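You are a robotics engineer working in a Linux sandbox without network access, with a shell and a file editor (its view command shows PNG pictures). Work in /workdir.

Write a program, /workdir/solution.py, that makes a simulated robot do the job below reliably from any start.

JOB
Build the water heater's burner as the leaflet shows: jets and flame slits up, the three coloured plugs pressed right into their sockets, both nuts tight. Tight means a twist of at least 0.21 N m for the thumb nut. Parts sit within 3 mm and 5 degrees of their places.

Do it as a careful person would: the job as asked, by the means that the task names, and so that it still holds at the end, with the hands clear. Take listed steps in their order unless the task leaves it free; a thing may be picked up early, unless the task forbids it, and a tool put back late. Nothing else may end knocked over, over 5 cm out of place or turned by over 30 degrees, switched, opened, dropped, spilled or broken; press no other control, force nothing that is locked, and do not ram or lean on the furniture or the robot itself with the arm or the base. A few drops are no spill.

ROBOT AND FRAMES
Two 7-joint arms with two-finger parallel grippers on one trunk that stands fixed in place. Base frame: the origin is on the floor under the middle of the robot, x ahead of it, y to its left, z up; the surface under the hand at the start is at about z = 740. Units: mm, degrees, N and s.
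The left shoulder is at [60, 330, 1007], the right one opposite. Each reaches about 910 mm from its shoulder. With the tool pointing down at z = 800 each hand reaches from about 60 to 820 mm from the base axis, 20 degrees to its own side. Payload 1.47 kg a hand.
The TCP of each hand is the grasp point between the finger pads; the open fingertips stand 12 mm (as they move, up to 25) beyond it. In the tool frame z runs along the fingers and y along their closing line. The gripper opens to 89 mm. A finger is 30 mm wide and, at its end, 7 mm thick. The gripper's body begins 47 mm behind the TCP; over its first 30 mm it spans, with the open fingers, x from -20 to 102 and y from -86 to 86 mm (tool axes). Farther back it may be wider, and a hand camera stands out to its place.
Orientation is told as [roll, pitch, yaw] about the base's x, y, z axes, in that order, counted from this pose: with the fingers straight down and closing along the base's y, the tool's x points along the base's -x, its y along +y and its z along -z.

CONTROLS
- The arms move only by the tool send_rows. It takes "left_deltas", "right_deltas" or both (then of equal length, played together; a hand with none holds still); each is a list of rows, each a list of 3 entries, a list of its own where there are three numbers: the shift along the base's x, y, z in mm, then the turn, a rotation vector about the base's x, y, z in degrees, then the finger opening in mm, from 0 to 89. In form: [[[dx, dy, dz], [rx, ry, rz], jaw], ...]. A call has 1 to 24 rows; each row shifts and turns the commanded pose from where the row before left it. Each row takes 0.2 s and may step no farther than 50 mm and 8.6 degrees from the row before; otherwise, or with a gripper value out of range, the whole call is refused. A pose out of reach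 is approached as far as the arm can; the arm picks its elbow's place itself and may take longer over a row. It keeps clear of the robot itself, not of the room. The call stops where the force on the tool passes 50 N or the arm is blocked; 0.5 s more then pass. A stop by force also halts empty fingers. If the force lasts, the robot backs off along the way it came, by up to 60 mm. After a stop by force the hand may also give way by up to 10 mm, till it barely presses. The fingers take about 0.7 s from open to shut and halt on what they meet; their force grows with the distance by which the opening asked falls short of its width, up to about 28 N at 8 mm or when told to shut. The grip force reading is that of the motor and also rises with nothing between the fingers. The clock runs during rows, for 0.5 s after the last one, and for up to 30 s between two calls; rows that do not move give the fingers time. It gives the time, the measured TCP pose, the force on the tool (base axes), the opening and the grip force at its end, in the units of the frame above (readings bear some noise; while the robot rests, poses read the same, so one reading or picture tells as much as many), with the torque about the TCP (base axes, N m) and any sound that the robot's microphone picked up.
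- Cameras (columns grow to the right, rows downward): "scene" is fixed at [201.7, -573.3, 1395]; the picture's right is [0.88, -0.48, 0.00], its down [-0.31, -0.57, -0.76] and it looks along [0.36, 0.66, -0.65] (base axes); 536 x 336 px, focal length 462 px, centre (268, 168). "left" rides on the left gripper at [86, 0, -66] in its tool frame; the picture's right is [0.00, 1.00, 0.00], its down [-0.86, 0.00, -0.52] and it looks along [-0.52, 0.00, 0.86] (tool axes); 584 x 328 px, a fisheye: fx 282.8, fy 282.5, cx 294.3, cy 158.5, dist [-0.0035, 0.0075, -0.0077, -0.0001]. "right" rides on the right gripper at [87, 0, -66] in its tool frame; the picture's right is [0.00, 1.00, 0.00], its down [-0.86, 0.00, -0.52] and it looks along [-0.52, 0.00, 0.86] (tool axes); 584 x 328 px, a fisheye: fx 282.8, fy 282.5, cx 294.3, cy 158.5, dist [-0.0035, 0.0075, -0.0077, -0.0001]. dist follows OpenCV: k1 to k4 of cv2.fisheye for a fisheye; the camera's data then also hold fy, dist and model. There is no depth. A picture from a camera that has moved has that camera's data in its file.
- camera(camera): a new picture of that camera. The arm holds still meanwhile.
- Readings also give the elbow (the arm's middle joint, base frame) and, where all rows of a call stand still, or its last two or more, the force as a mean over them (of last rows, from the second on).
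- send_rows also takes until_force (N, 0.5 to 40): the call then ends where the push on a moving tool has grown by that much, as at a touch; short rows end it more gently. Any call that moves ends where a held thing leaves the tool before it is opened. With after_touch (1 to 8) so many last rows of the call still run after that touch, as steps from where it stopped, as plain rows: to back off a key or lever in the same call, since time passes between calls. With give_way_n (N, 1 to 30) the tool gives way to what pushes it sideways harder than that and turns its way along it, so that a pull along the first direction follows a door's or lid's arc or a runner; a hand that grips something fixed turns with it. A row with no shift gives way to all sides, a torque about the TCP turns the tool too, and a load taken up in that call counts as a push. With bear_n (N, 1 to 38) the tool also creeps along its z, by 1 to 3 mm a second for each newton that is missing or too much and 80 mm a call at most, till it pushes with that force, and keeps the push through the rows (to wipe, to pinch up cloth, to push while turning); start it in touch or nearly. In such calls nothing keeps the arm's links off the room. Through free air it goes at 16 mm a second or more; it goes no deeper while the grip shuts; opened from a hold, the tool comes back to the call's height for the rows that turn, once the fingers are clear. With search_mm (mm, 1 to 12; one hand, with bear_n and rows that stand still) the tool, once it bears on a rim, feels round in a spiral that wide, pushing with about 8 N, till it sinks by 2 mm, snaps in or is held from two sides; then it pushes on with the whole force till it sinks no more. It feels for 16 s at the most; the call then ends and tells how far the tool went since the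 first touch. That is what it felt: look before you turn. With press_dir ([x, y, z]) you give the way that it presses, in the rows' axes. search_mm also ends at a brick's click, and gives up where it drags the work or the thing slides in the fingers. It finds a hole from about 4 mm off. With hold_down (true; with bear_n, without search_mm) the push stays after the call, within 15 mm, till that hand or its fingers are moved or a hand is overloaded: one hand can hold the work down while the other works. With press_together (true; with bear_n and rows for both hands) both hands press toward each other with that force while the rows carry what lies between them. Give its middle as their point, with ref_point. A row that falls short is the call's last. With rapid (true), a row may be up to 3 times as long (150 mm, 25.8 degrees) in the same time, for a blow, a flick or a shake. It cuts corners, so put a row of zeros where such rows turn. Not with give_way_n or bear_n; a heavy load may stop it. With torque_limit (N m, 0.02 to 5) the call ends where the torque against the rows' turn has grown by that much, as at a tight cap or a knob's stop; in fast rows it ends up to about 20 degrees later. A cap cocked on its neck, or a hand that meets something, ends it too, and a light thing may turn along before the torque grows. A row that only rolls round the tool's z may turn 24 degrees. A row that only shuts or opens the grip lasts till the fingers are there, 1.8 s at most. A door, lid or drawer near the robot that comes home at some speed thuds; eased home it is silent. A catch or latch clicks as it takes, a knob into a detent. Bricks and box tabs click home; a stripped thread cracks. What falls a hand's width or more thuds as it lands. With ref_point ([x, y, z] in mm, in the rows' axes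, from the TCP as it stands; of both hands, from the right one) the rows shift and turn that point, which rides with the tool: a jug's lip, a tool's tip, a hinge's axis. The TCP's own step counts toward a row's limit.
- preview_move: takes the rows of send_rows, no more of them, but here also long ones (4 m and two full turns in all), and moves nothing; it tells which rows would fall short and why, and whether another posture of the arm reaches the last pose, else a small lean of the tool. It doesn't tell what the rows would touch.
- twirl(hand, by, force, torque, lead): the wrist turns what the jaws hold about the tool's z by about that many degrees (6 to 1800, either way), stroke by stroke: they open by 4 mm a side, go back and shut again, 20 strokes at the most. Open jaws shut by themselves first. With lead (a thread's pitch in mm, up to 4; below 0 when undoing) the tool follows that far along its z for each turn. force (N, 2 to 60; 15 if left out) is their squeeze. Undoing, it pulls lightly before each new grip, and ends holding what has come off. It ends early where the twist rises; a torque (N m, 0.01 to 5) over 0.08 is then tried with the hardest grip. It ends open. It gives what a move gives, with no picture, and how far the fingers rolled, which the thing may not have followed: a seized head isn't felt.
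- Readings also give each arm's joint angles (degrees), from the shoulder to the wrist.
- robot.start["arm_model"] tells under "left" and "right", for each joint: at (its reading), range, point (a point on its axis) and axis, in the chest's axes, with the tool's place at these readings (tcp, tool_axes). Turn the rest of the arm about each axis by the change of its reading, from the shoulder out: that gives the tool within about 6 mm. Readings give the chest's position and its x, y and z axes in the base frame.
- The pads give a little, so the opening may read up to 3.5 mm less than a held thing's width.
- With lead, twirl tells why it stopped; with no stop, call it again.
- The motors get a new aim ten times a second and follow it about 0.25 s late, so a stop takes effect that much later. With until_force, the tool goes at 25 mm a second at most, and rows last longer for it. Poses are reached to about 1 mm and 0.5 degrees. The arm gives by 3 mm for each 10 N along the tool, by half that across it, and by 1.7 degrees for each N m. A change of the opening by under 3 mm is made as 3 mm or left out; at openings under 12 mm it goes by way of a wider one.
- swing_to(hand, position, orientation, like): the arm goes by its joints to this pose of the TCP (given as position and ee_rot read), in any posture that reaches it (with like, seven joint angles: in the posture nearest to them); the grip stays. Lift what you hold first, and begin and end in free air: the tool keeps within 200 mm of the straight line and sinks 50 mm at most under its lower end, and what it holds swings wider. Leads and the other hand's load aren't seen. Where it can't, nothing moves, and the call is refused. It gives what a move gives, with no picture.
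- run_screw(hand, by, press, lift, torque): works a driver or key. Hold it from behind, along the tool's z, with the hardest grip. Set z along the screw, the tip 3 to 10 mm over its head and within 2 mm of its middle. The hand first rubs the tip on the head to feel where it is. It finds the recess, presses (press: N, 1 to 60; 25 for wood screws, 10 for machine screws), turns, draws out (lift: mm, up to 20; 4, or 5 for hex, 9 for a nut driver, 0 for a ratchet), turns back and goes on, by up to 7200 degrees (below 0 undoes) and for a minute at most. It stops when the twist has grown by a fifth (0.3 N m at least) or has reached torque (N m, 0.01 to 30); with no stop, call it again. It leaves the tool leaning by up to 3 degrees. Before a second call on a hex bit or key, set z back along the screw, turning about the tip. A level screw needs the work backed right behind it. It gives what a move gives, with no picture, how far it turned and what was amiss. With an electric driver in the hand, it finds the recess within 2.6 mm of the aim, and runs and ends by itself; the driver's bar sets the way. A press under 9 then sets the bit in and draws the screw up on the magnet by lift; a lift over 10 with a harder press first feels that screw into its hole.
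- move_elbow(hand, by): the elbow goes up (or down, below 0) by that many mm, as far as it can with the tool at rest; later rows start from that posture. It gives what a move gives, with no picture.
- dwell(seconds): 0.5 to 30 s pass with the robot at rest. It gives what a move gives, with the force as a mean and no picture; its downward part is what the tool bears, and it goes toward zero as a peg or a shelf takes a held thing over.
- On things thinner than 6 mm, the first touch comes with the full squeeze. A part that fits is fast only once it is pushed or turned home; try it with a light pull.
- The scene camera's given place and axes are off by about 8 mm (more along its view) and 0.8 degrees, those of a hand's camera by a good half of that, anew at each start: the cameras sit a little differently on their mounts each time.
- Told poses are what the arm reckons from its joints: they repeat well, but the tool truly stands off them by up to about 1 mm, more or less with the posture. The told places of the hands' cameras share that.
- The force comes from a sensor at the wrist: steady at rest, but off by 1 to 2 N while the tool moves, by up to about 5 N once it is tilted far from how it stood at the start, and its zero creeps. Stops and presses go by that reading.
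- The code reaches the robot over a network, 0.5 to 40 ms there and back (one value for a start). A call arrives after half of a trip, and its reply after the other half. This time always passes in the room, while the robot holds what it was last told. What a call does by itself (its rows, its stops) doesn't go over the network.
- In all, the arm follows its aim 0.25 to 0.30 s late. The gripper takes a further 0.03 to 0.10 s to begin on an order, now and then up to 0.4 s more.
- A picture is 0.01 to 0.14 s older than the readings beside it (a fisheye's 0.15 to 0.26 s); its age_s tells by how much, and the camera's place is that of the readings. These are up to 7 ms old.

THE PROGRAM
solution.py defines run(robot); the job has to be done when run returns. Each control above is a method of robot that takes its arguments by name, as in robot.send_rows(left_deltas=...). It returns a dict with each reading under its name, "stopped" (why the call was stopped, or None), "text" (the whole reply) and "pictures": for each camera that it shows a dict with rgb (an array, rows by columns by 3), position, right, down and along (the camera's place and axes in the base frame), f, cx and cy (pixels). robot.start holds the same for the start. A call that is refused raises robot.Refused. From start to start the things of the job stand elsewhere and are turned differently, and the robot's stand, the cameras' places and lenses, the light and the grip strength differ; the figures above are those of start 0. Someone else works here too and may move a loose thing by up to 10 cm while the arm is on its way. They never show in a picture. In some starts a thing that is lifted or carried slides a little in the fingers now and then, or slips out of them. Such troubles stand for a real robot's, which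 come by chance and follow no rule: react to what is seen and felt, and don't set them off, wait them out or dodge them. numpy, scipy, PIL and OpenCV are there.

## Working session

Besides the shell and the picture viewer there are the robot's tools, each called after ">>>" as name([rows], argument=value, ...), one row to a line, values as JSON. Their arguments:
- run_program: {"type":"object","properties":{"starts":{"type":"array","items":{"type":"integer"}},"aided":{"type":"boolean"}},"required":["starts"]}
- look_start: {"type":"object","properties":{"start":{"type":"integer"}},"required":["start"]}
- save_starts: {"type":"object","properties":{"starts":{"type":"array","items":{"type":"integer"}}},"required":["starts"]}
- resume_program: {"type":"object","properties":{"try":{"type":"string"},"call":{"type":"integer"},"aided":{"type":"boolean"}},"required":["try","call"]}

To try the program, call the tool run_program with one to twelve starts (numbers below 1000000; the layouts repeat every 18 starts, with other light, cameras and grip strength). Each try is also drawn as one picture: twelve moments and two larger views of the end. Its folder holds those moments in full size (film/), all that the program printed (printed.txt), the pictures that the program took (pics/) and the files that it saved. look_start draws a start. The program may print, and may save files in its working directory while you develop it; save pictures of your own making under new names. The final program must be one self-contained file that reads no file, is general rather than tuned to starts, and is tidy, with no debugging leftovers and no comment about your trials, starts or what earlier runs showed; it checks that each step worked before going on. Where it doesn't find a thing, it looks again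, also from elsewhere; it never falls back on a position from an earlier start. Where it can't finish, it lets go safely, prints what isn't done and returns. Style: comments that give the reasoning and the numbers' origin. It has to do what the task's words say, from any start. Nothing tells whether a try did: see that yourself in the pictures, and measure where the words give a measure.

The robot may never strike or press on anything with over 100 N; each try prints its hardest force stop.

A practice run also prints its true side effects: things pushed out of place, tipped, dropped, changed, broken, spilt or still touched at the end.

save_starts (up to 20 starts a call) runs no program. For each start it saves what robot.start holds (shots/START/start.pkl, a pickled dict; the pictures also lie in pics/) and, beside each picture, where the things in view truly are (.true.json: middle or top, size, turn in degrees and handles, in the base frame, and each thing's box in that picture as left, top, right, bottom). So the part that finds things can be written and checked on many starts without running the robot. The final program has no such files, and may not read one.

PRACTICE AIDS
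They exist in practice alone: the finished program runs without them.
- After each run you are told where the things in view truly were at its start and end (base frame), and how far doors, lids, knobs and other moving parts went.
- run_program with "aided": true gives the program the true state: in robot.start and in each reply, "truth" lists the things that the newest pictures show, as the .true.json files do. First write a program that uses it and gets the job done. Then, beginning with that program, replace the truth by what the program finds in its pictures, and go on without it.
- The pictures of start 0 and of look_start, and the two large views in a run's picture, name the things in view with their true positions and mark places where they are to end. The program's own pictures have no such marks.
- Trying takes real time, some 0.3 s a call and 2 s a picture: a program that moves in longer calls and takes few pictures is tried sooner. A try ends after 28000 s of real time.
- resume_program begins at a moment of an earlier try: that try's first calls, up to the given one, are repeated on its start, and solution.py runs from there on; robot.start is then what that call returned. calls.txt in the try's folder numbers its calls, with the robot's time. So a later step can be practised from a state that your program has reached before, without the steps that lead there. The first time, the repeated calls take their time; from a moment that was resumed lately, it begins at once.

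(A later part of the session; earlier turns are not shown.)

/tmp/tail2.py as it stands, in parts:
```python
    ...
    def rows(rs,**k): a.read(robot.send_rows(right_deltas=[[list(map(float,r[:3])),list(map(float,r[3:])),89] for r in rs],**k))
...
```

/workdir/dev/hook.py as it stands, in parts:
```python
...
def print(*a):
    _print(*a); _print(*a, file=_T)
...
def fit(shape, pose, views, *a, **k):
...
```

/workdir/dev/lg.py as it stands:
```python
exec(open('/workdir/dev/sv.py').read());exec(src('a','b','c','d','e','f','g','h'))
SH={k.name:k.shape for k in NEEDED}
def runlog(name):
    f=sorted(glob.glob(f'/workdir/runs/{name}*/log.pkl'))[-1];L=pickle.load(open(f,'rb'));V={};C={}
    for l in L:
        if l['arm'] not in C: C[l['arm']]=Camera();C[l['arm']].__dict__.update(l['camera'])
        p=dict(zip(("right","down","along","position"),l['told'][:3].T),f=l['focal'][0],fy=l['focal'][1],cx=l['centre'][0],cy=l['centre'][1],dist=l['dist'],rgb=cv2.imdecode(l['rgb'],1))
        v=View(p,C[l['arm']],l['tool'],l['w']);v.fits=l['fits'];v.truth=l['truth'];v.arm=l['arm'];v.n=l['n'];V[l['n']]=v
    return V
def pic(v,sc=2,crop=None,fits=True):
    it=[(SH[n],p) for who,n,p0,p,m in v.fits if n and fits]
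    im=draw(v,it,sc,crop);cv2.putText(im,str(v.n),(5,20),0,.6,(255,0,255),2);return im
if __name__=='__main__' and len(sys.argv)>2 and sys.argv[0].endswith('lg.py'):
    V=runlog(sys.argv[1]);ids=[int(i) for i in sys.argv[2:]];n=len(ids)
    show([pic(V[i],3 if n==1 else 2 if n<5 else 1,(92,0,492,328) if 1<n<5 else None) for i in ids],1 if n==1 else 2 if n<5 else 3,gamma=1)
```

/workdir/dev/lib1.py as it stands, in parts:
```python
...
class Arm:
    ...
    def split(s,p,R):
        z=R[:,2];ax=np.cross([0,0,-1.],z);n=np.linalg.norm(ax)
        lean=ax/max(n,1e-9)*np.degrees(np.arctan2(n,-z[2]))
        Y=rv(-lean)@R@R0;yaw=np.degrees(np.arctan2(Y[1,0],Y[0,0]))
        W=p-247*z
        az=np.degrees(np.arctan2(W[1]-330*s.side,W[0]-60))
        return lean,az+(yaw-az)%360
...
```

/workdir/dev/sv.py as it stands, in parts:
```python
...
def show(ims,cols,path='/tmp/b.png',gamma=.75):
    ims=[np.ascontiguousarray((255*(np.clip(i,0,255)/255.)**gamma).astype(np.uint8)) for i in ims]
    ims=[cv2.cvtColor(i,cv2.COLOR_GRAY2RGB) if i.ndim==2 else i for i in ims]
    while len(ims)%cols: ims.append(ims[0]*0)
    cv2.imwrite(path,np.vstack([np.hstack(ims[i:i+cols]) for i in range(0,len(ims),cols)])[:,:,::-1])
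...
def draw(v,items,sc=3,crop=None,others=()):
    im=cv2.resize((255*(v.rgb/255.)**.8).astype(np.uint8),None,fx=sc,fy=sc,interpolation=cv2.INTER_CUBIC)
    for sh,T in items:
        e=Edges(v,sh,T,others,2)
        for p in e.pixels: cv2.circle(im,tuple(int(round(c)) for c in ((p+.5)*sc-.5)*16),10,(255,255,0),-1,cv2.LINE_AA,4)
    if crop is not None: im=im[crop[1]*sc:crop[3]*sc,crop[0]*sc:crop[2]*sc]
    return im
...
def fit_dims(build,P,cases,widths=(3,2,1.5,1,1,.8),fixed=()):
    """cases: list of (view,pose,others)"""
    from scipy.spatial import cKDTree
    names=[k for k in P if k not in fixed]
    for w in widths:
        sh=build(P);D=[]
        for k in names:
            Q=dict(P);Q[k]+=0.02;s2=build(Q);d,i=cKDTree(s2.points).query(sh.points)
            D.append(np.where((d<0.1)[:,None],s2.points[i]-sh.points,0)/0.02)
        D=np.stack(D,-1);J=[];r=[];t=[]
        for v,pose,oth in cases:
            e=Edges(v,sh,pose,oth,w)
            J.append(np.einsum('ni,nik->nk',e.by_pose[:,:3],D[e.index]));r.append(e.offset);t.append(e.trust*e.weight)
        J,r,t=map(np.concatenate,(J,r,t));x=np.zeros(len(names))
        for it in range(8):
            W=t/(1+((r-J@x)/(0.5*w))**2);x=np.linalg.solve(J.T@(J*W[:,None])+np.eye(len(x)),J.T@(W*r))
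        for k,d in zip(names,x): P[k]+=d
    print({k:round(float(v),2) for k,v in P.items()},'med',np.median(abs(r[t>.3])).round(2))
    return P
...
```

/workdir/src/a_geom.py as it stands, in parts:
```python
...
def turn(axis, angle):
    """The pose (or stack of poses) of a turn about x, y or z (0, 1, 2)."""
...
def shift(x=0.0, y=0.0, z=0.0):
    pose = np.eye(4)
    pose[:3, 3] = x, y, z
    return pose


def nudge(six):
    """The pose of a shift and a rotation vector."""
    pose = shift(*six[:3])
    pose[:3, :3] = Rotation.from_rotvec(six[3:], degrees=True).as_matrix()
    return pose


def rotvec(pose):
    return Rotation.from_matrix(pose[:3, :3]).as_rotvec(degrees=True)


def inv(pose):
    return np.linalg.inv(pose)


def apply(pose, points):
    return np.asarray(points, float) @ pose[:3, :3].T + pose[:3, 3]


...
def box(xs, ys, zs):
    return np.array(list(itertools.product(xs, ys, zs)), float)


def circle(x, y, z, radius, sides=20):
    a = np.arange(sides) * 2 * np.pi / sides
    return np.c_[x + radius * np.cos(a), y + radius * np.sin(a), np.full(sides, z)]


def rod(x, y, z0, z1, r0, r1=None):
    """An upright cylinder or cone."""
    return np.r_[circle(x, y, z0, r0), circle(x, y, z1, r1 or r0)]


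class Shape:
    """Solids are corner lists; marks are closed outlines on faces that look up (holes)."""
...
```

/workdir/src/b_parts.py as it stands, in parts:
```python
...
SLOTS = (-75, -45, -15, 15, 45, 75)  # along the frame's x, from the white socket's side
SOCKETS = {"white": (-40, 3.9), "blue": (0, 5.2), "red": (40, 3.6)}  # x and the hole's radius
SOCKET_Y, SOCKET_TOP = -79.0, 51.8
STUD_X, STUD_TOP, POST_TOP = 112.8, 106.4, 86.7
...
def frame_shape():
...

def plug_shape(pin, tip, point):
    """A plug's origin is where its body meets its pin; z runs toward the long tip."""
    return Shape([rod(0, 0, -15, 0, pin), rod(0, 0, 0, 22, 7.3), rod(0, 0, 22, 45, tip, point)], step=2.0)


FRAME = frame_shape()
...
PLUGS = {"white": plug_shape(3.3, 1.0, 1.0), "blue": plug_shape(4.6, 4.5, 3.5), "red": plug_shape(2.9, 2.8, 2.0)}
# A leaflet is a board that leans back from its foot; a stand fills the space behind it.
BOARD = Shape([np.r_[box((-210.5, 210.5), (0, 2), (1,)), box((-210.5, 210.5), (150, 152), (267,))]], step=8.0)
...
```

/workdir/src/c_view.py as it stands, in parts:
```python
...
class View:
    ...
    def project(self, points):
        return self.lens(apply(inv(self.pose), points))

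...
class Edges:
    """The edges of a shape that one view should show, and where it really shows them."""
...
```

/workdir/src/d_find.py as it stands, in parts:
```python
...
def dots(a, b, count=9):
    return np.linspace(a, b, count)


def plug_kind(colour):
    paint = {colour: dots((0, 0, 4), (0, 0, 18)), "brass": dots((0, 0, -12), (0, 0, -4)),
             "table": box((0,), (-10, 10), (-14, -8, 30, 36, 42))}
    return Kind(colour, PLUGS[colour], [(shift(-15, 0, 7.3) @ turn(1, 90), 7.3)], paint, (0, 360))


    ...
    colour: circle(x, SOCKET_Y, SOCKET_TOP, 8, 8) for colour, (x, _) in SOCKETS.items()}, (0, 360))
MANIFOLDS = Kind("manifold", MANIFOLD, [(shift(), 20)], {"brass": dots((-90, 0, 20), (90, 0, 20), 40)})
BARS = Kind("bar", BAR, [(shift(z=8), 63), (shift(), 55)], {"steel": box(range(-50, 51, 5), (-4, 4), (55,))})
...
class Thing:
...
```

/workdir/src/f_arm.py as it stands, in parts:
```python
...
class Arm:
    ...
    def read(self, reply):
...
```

>>> run_program(starts=[12,3,6], aided=true)

```text
start 12: the program ran to its end; ended at 419 s after 218 calls; force stops 0; side effects: none; picture: runs/018_start12/film.png
truly, at the start (base frame, mm): burner frame middle [555.0, 50.0, 794.0], turned -90.0 degrees; jet manifold middle [682.0, 54.0, 753.0], turned -89.0 degrees; burner bar middle [539.0, 297.0, 775.0], turned -101.0 degrees; burner bar middle [532.0, 263.0, 775.0], turned -101.0 degrees; burner bar middle [526.0, 230.0, 775.0], turned -101.0 degrees; burner bar middle [527.0, -116.0, 775.0], turned -96.0 degrees; burner bar middle [523.0, -150.0, 775.0], turned -96.0 degrees; burner bar middle [520.0, -184.0, 775.0], turned -96.0 degrees; clamp strap middle [739.0, 72.0, 756.0], turned -88.0 degrees; thumb nut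 middle [710.0, 290.0, 747.0], turned -73.0 degrees; thumb nut middle [637.0, 264.0, 747.0], turned 80.0 degrees; pilot nozzle middle [384.0, -27.0, 747.0], turned -46.0 degrees; spark plug middle [757.0, -92.0, 748.0], turned 159.0 degrees; flame probe middle [714.0, -210.0, 747.0], turned 31.0 degrees; slotted block middle [523.0, -150.0, 751.0], turned -96.0 degrees; filter housing middle [503.0, -300.0, 793.0], turned 90.0 degrees
truly, at the end (base frame, mm): burner frame middle [555.0, 50.0, 794.0], turned -90.0 degrees; jet manifold middle [682.0, 54.0, 753.0], turned -89.0 degrees; burner bar middle [539.0, 297.0, 775.0], turned -101.0 degrees; burner bar middle [532.0, 263.0, 775.0], turned -101.0 degrees; burner bar middle [526.0, 230.0, 775.0], turned -101.0 degrees; burner bar middle [527.0, -116.0, 775.0], turned -96.0 degrees; burner bar middle [523.0, -150.0, 775.0], turned -96.0 degrees; burner bar middle [520.0, -184.0, 775.0], turned -96.0 degrees; clamp strap middle [739.0, 72.0, 756.0], turned -88.0 degrees; thumb nut middle [710.0, 290.0, 747.0], turned -73.0 degrees; thumb nut middle [637.0, 264.0, 747.0], turned 80.0 degrees; pilot nozzle middle [384.0, -27.0, 747.0], turned -46.0 degrees; spark plug middle [757.0, -92.0, 748.0], turned 159.0 degrees; flame probe middle [714.0, -210.0, 747.0], turned 31.0 degrees; slotted block middle [532.0, 263.0, 751.0], turned -101.0 degrees; vinegar bottle middle [448.0, 410.0, 793.0], turned -90.0 degrees
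red 4 0.40264175664170876
bar 5 0.29007194012916776
white 2 0.3793354841625065
blue 5 0.34943232869877083
frame 5 0.5883127376627171
manifold 5 0.3253117487901189
strap 2 0.558379464670049
nut 4 0.6245723914034391
nut 2 0.5963127638952034
bar 5 0.43257208898853783
real s 211

start 3: the program ran to its end; ended at 412 s after 213 calls; force stops 0; side effects: none; picture: runs/018_start3/film.png
truly, at the start (base frame, mm): burner frame middle [502.0, 25.0, 794.0], turned 8.0 degrees; jet manifold middle [730.0, 50.0, 753.0], turned -90.0 degrees; burner bar middle [536.0, 297.0, 775.0], turned -72.0 degrees; burner bar middle [546.0, 265.0, 775.0], turned -72.0 degrees; burner bar middle [556.0, 232.0, 775.0], turned -72.0 degrees; burner bar middle [528.0, -118.0, 775.0], turned -78.0 degrees; burner bar middle [535.0, -151.0, 775.0], turned -78.0 degrees; burner bar middle [542.0, -184.0, 775.0], turned -78.0 degrees; clamp strap middle [786.0, 58.0, 756.0], turned -95.0 degrees; thumb nut middle [795.0, 306.0, 747.0], turned -2.0 degrees; thumb nut middle [721.0, 206.0, 747.0], turned -66.0 degrees; pilot nozzle middle [685.0, -52.0, 747.0], turned 89.0 degrees; spark plug middle [644.0, -146.0, 747.0], turned -142.0 degrees; flame probe middle [683.0, 58.0, 747.0], turned 132.0 degrees; filter housing middle [553.0, -300.0, 793.0], turned 90.0 degrees; slotted block middle [535.0, -151.0, 751.0], turned -78.0 degrees
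truly, at the end (base frame, mm): burner frame middle [502.0, 25.0, 794.0], turned 8.0 degrees; jet manifold middle [730.0, 50.0, 753.0], turned -90.0 degrees; burner bar middle [536.0, 297.0, 775.0], turned -72.0 degrees; burner bar middle [546.0, 265.0, 775.0], turned -72.0 degrees; burner bar middle [556.0, 232.0, 775.0], turned -72.0 degrees; burner bar middle [528.0, -118.0, 775.0], turned -78.0 degrees; burner bar middle [535.0, -151.0, 775.0], turned -78.0 degrees; burner bar middle [542.0, -184.0, 775.0], turned -78.0 degrees; clamp strap middle [786.0, 58.0, 756.0], turned -95.0 degrees; thumb nut middle [795.0, 306.0, 747.0], turned -2.0 degrees; thumb nut middle [721.0, 206.0, 747.0], turned -66.0 degrees; pilot nozzle middle [685.0, -52.0, 747.0], turned 89.0 degrees; spark plug middle [644.0, -146.0, 747.0], turned -142.0 degrees; flame probe middle [683.0, 58.0, 747.0], turned 132.0 degrees; burner leaflet middle [936.0, 92.0, 873.0], turned -90.0 degrees; strap rest middle [786.0, 58.0, 746.0], turned -95.0 degrees
bar 5 0.3883547559958952
white 5 0.3977424426277103
blue 5 0.35459335153176275
frame 5 0.6111680780376143
red 5 0.5575665781031104
manifold 2 0.43124001081524743
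nut 5 0.6231295536534202
bar 5 0.4318118971266752
nut 1 0.5162637598365627
real s 209

start 6: the program ran to its end; ended at 427 s after 219 calls; force stops 0; side effects: none; picture: runs/018_start6/film.png
truly, at the start (base frame, mm): burner frame middle [573.0, 56.0, 794.0], turned -89.0 degrees; jet manifold middle [686.0, 46.0, 753.0], turned -93.0 degrees; burner bar middle [521.0, 288.0, 775.0], turned -88.0 degrees; burner bar middle [523.0, 254.0, 775.0], turned -88.0 degrees; burner bar middle [524.0, 220.0, 775.0], turned -88.0 degrees; burner bar middle [481.0, -110.0, 775.0], turned -85.0 degrees; burner bar middle [484.0, -144.0, 775.0], turned -85.0 degrees; burner bar middle [487.0, -178.0, 775.0], turned -85.0 degrees; clamp strap middle [741.0, 105.0, 756.0], turned -88.0 degrees; thumb nut middle [709.0, 279.0, 747.0], turned -149.0 degrees; thumb nut middle [643.0, 263.0, 747.0], turned 37.0 degrees; pilot nozzle middle [797.0, -169.0, 747.0], turned 161.0 degrees; spark plug middle [716.0, -140.0, 747.0], turned -50.0 degrees; flame probe middle [596.0, -200.0, 747.0], turned -98.0 degrees; slotted block middle [484.0, -144.0, 751.0], turned -85.0 degrees; filter housing middle [503.0, -300.0, 793.0], turned 90.0 degrees
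truly, at the end (base frame, mm): burner frame middle [573.0, 56.0, 794.0], turned -89.0 degrees; jet manifold middle [686.0, 46.0, 753.0], turned -93.0 degrees; burner bar middle [521.0, 288.0, 775.0], turned -88.0 degrees; burner bar middle [523.0, 254.0, 775.0], turned -88.0 degrees; burner bar middle [524.0, 220.0, 775.0], turned -88.0 degrees; burner bar middle [481.0, -110.0, 775.0], turned -85.0 degrees; burner bar middle [484.0, -144.0, 775.0], turned -85.0 degrees; burner bar middle [487.0, -178.0, 775.0], turned -85.0 degrees; clamp strap middle [741.0, 105.0, 756.0], turned -88.0 degrees; thumb nut middle [709.0, 279.0, 747.0], turned -149.0 degrees; thumb nut middle [643.0, 263.0, 747.0], turned 37.0 degrees; pilot nozzle middle [797.0, -169.0, 747.0], turned 161.0 degrees; spark plug middle [716.0, -140.0, 747.0], turned -50.0 degrees; flame probe middle [587.0, -150.0, 748.0], turned 174.0 degrees; vinegar bottle middle [448.0, 410.0, 793.0], turned -90.0 degrees; slotted block middle [523.0, 254.0, 751.0], turned -88.0 degrees
red 5 0.23394583994097873
bar 5 0.4025039755839656
white 5 0.4962620789390922
manifold 4 0.3103777050237581
frame 5 0.4874699075961899
strap 2 0.40409756676310654
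nut 4 0.500232257718677
nut 2 0.5455427828071706
bar 5 0.28172729109371386
real s 209
```

```bash
cd /workdir && cat > dev/v_parts.py <<'E'
exec(open('/workdir/dev/lg.py').read())
def groups(run):
    V=runlog(run);G=[]
    for l in open(sorted(glob.glob(f'/workdir/runs/{run}*/trace.txt'))[-1]):
        if l.startswith('  fit run'):
            ids=eval(l.split(' v')[1].split(']')[0]+']');w,n,p0,p,m=V[ids[0]].fits[-1];G.append((n,[V[i] for i in ids],p))
    return G
def crop(v,name,p,half=48,sc=4,over=True):
    c=v.project(apply(p,SH[name].corners).mean(0)).round().astype(int);c=np.clip(c,half,v.size-half)
    return draw(v,[(SH[name],p)] if over else [],sc,(c[0]-half,c[1]-half,c[0]+half,c[1]+half))
if sys.argv[0].endswith('v_parts.py'):
    G=groups(sys.argv[1]);ims=[]
    for n in sys.argv[4:]:
        g=[g for g in G if g[0]==n][0];ims+=[crop(v,n,g[2],int(sys.argv[2]),int(sys.argv[3])) for v in (g[1]*3)[:4]]
    show(ims,4,gamma=1)
E
python3 dev/v_parts.py 018_start3 64 3 white blue red nut
```

```text
(no output)
```

View /tmp/b.png

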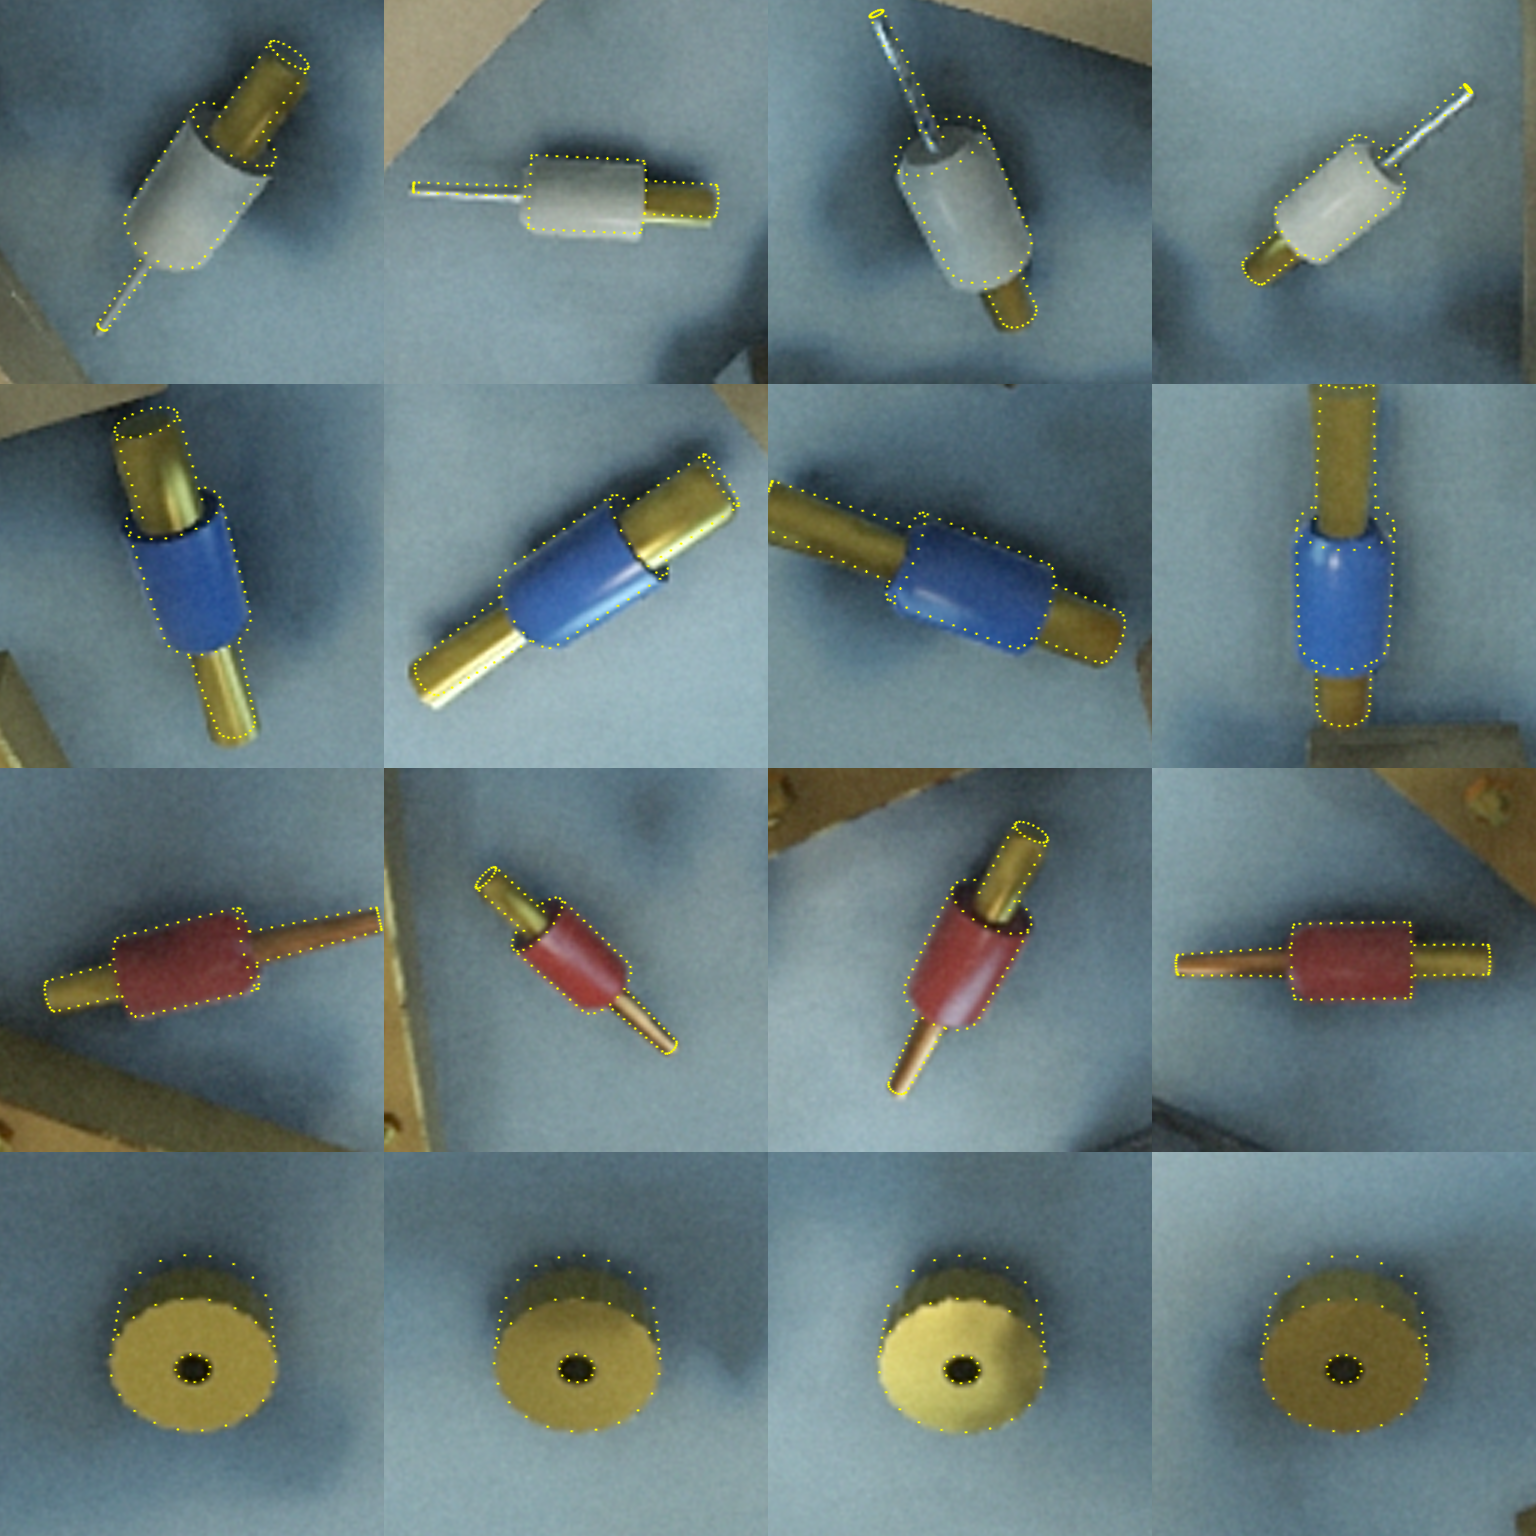

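```bash
cd /workdir && cat > dev/bundle.py <<'E'
exec(open('/workdir/dev/v_parts.py').read())
from scipy.spatial import cKDTree
def plug(P,c):
    g=lambda k:P[c+k] if c+k in P else P[k]
    return Shape([rod(0,0,-g('pl'),0,g('pin')),np.r_[rod(0,0,0,g('b1'),g('r')),circle(0,0,g('b2'),g('r2'))],rod(0,0,g('b2'),g('end'),g('t0'),g('t1'))],step=2.)
BUILD={c:(lambda P,c=c:plug(P,c)) for c in SOCKETS}
BUILD['nut']=lambda P:Shape([rod(0,0,P['n0'],P['n1'],P['nr']),rod(0,0,0,P['n0'],7)],[circle(0,0,P['n1'],P['nh'],12)])
BUILD['manifold']=lambda P:Shape([box((-P['ml'],P['ml']),(-P['mw'],P['mw']),(0,P['mh']))]+[rod(x*P['mp']/30,0,P['mh'],P['mj'],P['mr'],P['mr2']) for x in SLOTS])
BUILD['bar']=lambda P:Shape([box((-P['bl'],P['bl']),(-P['bw'],P['bw']),(P['bb'],P['bh']))])
BUILD['strap']=lambda P:Shape([box((-P['sl'],P['sl']),(-P['sw'],P['sw']),(P['sb'],P['sh']))],[circle(s*P['sx'],0,P['sh'],P['sr'],12) for s in(-1,1)])
BUILD['frame']=lambda P:FRAME
P=dict(pl=15.5,r=7.4,b1=20,b2=22,r2=5.6,end=45,whitepin=3.4,bluepin=4.6,redpin=2.9,whitet0=1,whitet1=1.01,bluet0=3.5,bluet1=4.5,redt0=2.8,redt1=2,
 n0=4,n1=14,nr=14,nh=3,ml=95,mw=9,mh=18.5,mp=30,mj=26,mr=3,mr2=2.5,bl=55,bw=6,bh=55,bb=0.1,sl=125,sw=11,sh=9,sb=0.1,sx=112.8,sr=3.4)
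PRE={'nut':'n','manifold':'m','bar':'b','strap':'s'}
def keys(n):
    if n=='frame': return []
    if n in SOCKETS: return ['pl','r','b1','b2','r2','end']+[k for k in P if k.startswith(n)]
    return [k for k in P if len(k)<4 and k[0]==PRE[n] and k not in('b1','b2')]
G=[]
for r in sys.argv[1:]:
    G+=[[r,n,V,p] for n,V,p in groups(r) if len(V)>=2 and not(r.endswith('t6') and n=='red')]
cams=list({id(v.mount):(g[0],v.arm,v.mount,v.mount.copy()) for g in G for v in g[2]}.values());ci={id(c[2]):i for i,c in enumerate(cams)}
names=list(P);nd=len(names);views=[v for g in G for v in g[2]]
N=nd+6*len(cams)+6*len(G)+6*len(views)
sig=np.r_[[2.]*nd,[2,2,2,1,1,1]*len(cams),[3,3,.6,.1,.1,3]*len(G),[.15,.15,.15,.03,.03,.03]*len(views)];tot=np.zeros(N)
for w in (4,3,2,1.5,1,1,.8):
    H=np.diag(1/sig**2);b=-tot/sig**2;SHP={};rows=[]
    for n in BUILD:
        sh=BUILD[n](P);D=[]
        for k in keys(n):
            Q=dict(P);Q[k]+=.02;s2=BUILD[n](Q);d,i=cKDTree(s2.points).query(sh.points);D.append(np.where((d<.15)[:,None],s2.points[i]-sh.points,0)/.02)
        SHP[n]=sh,(np.stack(D,-1) if D else np.zeros((len(sh.points),3,0)))
    vi=0
    for gi,(r,n,V,p) in enumerate(G):
        sh,D=SHP[n];R=p[:3,:3].T;B=np.block([[R,0*R],[0*R,R]])
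        for v in V:
            e=Edges(v,sh,p,(),w)
            J=np.c_[np.einsum('ni,nik->nk',e.by_pose[:,:3],D[e.index]),e.by_mount,e.by_pose@B,e.by_mount]
            o=nd+6*len(cams);idx=np.r_[[names.index(k) for k in keys(n)],nd+6*ci[id(v.mount)]+np.arange(6),o+6*gi+np.arange(6),o+6*len(G)+6*vi+np.arange(6)].astype(int)
            rows.append((J,idx,e.offset,e.trust*e.weight));vi+=1
    x=np.zeros(N)
    for it in range(5):
        H2=H.copy();b2=b.copy()
        for J,idx,r,t in rows:
            W=t/(w*w/2+2*(r-J@x[idx])**2);H2[np.ix_(idx,idx)]+=J.T@(J*W[:,None]);b2[idx]+=J.T@(W*r)
        x=np.linalg.solve(H2,b2)
    tot+=x
    for k,d in zip(names,x): P[k]+=d
    for i,c in enumerate(cams): c[2][:]+=x[nd+6*i:nd+6*i+6]
    for gi,g in enumerate(G):
        d=x[nd+6*len(cams)+6*gi:][:6];R=g[3][:3,:3].T;g[3]=g[3]@nudge(np.r_[R@d[:3],R@d[3:]])
    for i,v in enumerate(views):
        T=v.tool@nudge(x[nd+6*len(cams)+6*len(G)+6*i:][:6])@inv(v.tool);v.told=T@v.told;v.tool=T@v.tool
sd=np.sqrt(np.diag(np.linalg.inv(H2)))
print(' '.join('%s=%.2f(%.2f)'%(k,P[k],s) for k,s in zip(names,sd)))
for i,c in enumerate(cams): print(c[0],c[1],c[3],'->',c[2]-c[3],sd[nd+6*i:nd+6*i+6])
o=nd+6*len(cams)
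print([(g[0][-2:],g[1],g[2][0].arm[0],round(float(tot[o+6*i+2]),1)) for i,g in enumerate(G)])
print('view rms',tot[o+6*len(G):].reshape(-1,6).std(0))
for n in BUILD: SH[n]=BUILD[n](P)
ims=[]
for n,h in(('manifold',96),('bar',96),('strap',96),('blue',48)):
    g=max([g for g in G if g[1]==n],key=lambda g:len(g[2]));ims+=[crop(v,n,g[3],h,384//(2*h)) for v in (g[2]*3)[:4]]
show(ims,4,gamma=1)
E
export OPENBLAS_NUM_THREADS=1; time python3 dev/bundle.py 018_start3 018_start12 018_start6
```

```text
pl=14.48(0.05) r=7.49(0.02) b1=20.47(0.06) b2=23.21(0.04) r2=4.91(0.04) end=45.23(0.06) whitepin=3.80(0.03) bluepin=4.77(0.03) redpin=3.12(0.05) whitet0=0.57(0.07) whitet1=0.66(0.05) bluet0=3.37(0.05) bluet1=4.64(0.04) redt0=2.94(0.06) redt1=2.02(0.05) n0=4.33(0.36) n1=14.05(0.35) nr=13.91(0.02) nh=2.90(0.03) ml=94.75(0.10) mw=8.89(0.02) mh=18.03(0.08) mp=29.91(0.03) mj=26.27(0.10) mr=3.87(0.06) mr2=1.29(0.03) bl=54.63(0.04) bw=5.84(0.01) bh=54.33(0.30) bb=1.75(0.31) sl=125.06(0.34) sw=11.02(0.03) sh=8.28(0.52) sb=0.55(0.53) sx=113.50(0.32) sr=3.57(0.08)
018_start3 right [-1.98 -2.19  4.03 -0.77  0.71 -0.18] -> [ 0.84  0.11  0.56  0.09 -0.03  0.49] [0.11 0.14 0.37 0.08 0.06 0.36]
018_start3 left [  4.86   4.42 -11.32  -0.02  -0.2    0.15] -> [ 0.11 -0.03  0.34  0.02 -0.07 -0.22] [0.07 0.08 0.29 0.05 0.02 0.24]
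018_start12 right [-1.84  2.34  4.37 -0.16  0.24  0.18] -> [ 0.86 -0.04  0.15 -0.04  0.14 -0.01] [0.11 0.12 0.33 0.06 0.06 0.25]
018_start12 left [-0.91  2.44  0.56  0.35  0.1   0.01] -> [-0.05 -0.04  0.08 -0.   -0.02 -0.06] [0.07 0.14 0.3  0.08 0.02 0.43]
018_start6 right [-2.35 -2.19 -3.02 -0.27  0.15 -0.21] -> [ 0.08  0.32  0.21 -0.12  0.1  -0.34] [0.12 0.3  0.45 0.17 0.07 0.87]
018_start6 left [-4.88  1.51 -1.67  0.04 -0.54 -0.15] -> [-0.39  0.03 -0.25  0.03  0.07 -0.03] [0.07 0.09 0.3  0.05 0.02 0.24]
[('t3', 'bar', 'r', -0.2), ('t3', 'white', 'r', 0.3), ('t3', 'blue', 'r', -0.0), ('t3', 'frame', 'l', -0.0), ('t3', 'red', 'l', 0.1), ('t3', 'manifold', 'l', 0.2), ('t3', 'nut', 'l', -0.0), ('t3', 'bar', 'l', -0.2), ('12', 'red', 'r', -0.3), ('12', 'bar', 'r', 0.3), ('12', 'white', 'r', 0.3), ('12', 'blue', 'r', -0.3), ('12', 'frame', 'l', 0.1), ('12', 'manifold', 'l', 0.1), ('12', 'strap', 'l', -0.0), ('12', 'nut', 'l', -0.0), ('12', 'nut', 'l', -0.2), ('12', 'bar', 'l', -0.0), ('t6', 'bar', 'r', 0.4), ('t6', 'white', 'r', -0.4), ('t6', 'manifold', 'l', -0.1), ('t6', 'frame', 'l', -0.0), ('t6', 'strap', 'l', -0.0), ('t6', 'nut', 'l', 0.1), ('t6', 'nut', 'l', 0.1), ('t6', 'bar', 'l', -0.1)]
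view rms [0.1  0.11 0.09 0.01 0.01 0.01]
real	0m15.049s
user	0m14.711s
sys	0m0.319s
```

View /tmp/b.png

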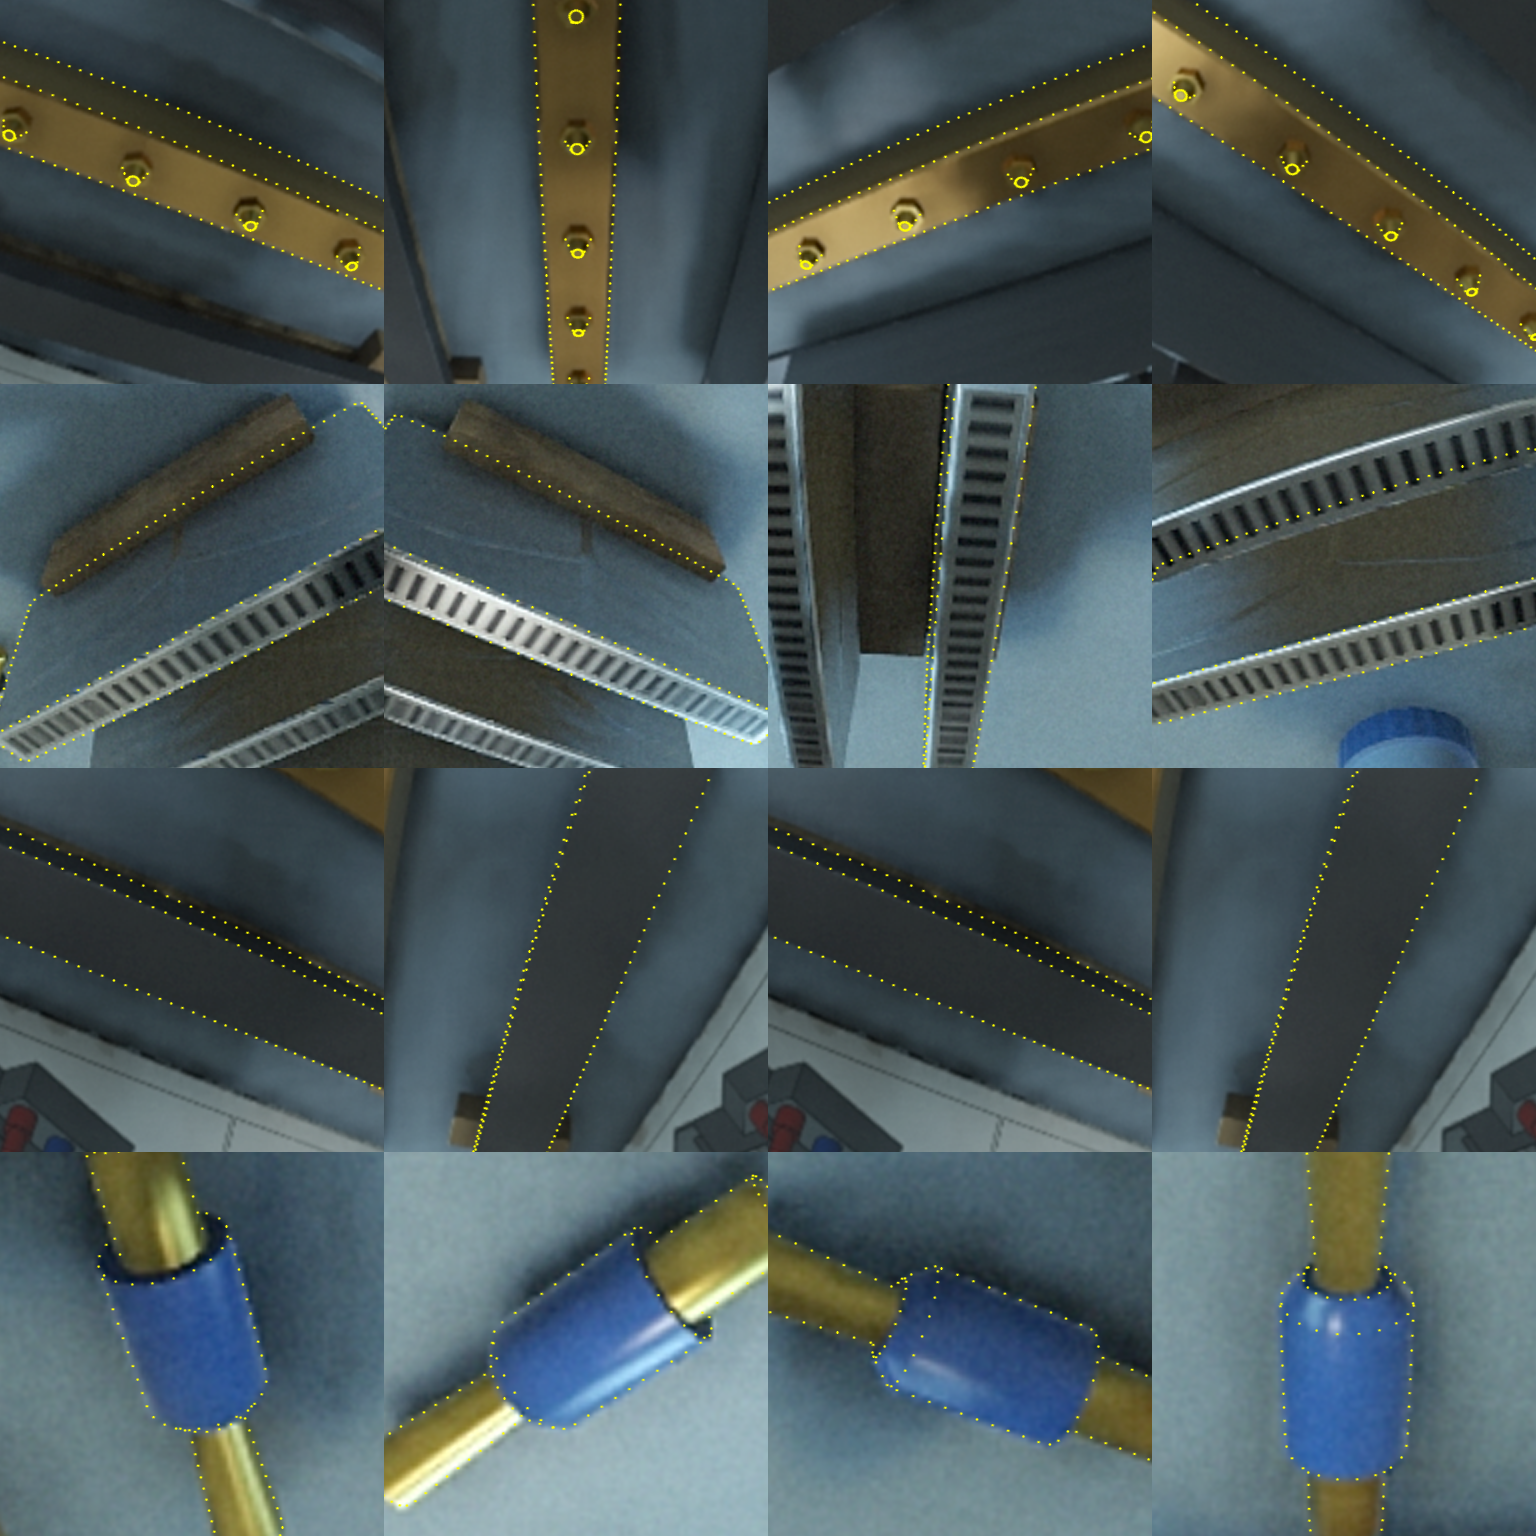

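```bash
cd /workdir && python3 - <<'E'
p='/workdir/src/b_parts.py';s=open(p).read()
old=s[s.index("def plug_shape"):s.index("# A leaflet is")]
new='''def plug_shape(pin, root, point):
    """A plug's origin is where its body meets its pin; z runs toward the long tip."""
    return Shape([rod(0, 0, -PIN, 0, pin), np.r_[rod(0, 0, 0, 20.5, BODY), circle(0, 0, 23.2, 4.9)],
                  rod(0, 0, 23.2, 45.3, root, point)], step=2.0)


PIN, BODY = 14.5, 7.5  # a plug's pin's length and its body's radius
FRAME = frame_shape()
MANIFOLD = Shape([box((-94.8, 94.8), (-8.9, 8.9), (0, 18))] + [rod(x, 0, 18, 26.2, 3.9, 1.3) for x in SLOTS])
BAR = Shape([box((-54.7, 54.7), (-5.9, 5.9), (0, 54.6))])
STRAP = Shape([box((-125, 125), (-11, 11), (0, 8.7))], [circle(s * STUD_X, 0, 8.7, 3.5, 12) for s in (-1, 1)])
NUT = Shape([rod(0, 0, 4.2, 14, 13.9), rod(0, 0, 0, 4.2, 7)], [circle(0, 0, 14, 2.9, 12)])
PLUGS = {"white": plug_shape(3.8, 0.7, 0.7), "blue": plug_shape(4.8, 3.4, 4.6), "red": plug_shape(3.1, 2.9, 2.0)}
'''
s=s.replace(old,new);open(p,'w').write(s)
p='/workdir/src/d_find.py';s=open(p).read()
s=s.replace("[(shift(-15, 0, 7.3) @ turn(1, 90), 7.3)]","[(shift(-15, 0, BODY) @ turn(1, 90), BODY)]").replace("""[(shift(), 20)], {"brass": dots((-90, 0, 20), (90, 0, 20), 40)}""","""[(shift(), 18)], {"brass": dots((-90, 0, 18), (90, 0, 18), 40)}""")
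open(p,'w').write(s)
E
cat > dev/t_ins.py <<'E'
exec(open('/workdir/dev/lg.py').read())
V=runlog('017');ims=[]
for c,ids,final in(('white',(121,125,128),None),('blue',(155,158,161),(473.9,53.5))):
    v0=V[ids[0]];held0=inv(v0.tool)@v0.fits[0][2];F0=V[ids[1]].fits[1][3]
    for i in ids:
        v=V[i]
        for dz in(.3,2):
            p,m=fit(PLUGS[c],v.tool@held0,[v],(dz,.3,dz,.3,1,.3),v.tool,widths=(5,3,2,1.3,1,1));d=inv(v.tool)@p
            print(c,i,'doubt',dz,'m%.2f'%m,'pin in tool',apply(d,[0,0,-PIN]),'rot',rotvec(d@inv(held0)),end=' ')
            if i!=ids[0]:
                f,m=fit(FRAME,F0,[v],(2,2,0,0,0,1) if dz<1 else (2,2,1.5,.4,.4,1),others=[Thing(PLUGS[c],p)],widths=(5,3,2,1.3,1,1))
                h=apply(f,[SOCKETS[c][0],SOCKET_Y,SOCKET_TOP]);off=apply(p,[0,0,-PIN])-h
                print('frame m%.2f'%m,h,'tool should be',(v.tool[:3,3]-off),end='')
            print()
        if i==ids[2]: ims.append(draw(v,[(FRAME,f),(PLUGS[c],p)],4,(192,50,392,320)))
show(ims,2,gamma=1)
E
python3 dev/t_ins.py
```

```text
white 121 doubt 0.3 m0.42 pin in tool [ 7.04  0.24 41.39] rot [-0.05  0.64 -0.07] 
white 121 doubt 2 m0.43 pin in tool [ 7.29  0.21 41.68] rot [-0.03  0.31 -0.07] 
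white 125 doubt 0.3 m0.32 pin in tool [ 6.79  0.34 41.33] rot [-0.11  0.37 -0.04] frame m0.63 [494.26  89.95 791.8 ] tool should be [487.26  69.5  827.68]
white 125 doubt 2 m0.39 pin in tool [ 9.12  0.4  41.46] rot [-0.13  0.43 -0.04] frame m0.63 [494.35  90.05 791.76] tool should be [487.97  71.17 829.25]
white 128 doubt 0.3 m0.34 pin in tool [ 6.86  0.37 41.38] rot [-0.12  0.45 -0.04] frame m0.60 [494.4   90.12 791.8 ] tool should be [487.26  69.74 827.76]
white 128 doubt 2 m0.50 pin in tool [ 9.29  0.43 41.35] rot [-0.13  0.46 -0.06] frame m0.61 [494.19  89.94 792.  ] tool should be [487.75  71.29 829.52]
blue 155 doubt 0.3 m0.75 pin in tool [11.67  0.3  39.13] rot [-0.07  0.8  -0.08] 
blue 155 doubt 2 m0.75 pin in tool [11.21  0.28 39.63] rot [-0.06  0.21 -0.09] 
blue 158 doubt 0.3 m0.73 pin in tool [12.64 -0.32 39.15] rot [0.11 1.98 0.03] frame m0.60 [496.93  48.59 791.8 ] tool should be [475.69  52.96 826.77]
blue 158 doubt 2 m0.75 pin in tool [11.53 -0.36 40.44] rot [0.13 0.4  0.01] frame m0.64 [496.38  48.6  792.62] tool should be [473.47  53.32 827.57]
blue 161 doubt 0.3 m0.75 pin in tool [12.26 -0.25 39.16] rot [ 0.12  1.58 -0.04] frame m0.40 [497.68  48.82 791.8 ] tool should be [475.77  52.65 826.28]
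blue 161 doubt 2 m0.76 pin in tool [11.07 -0.28 40.4 ] rot [ 0.13  0.29 -0.04] frame m0.60 [496.6   48.62 793.14] tool should be [473.01  52.76 827.5 ]
```

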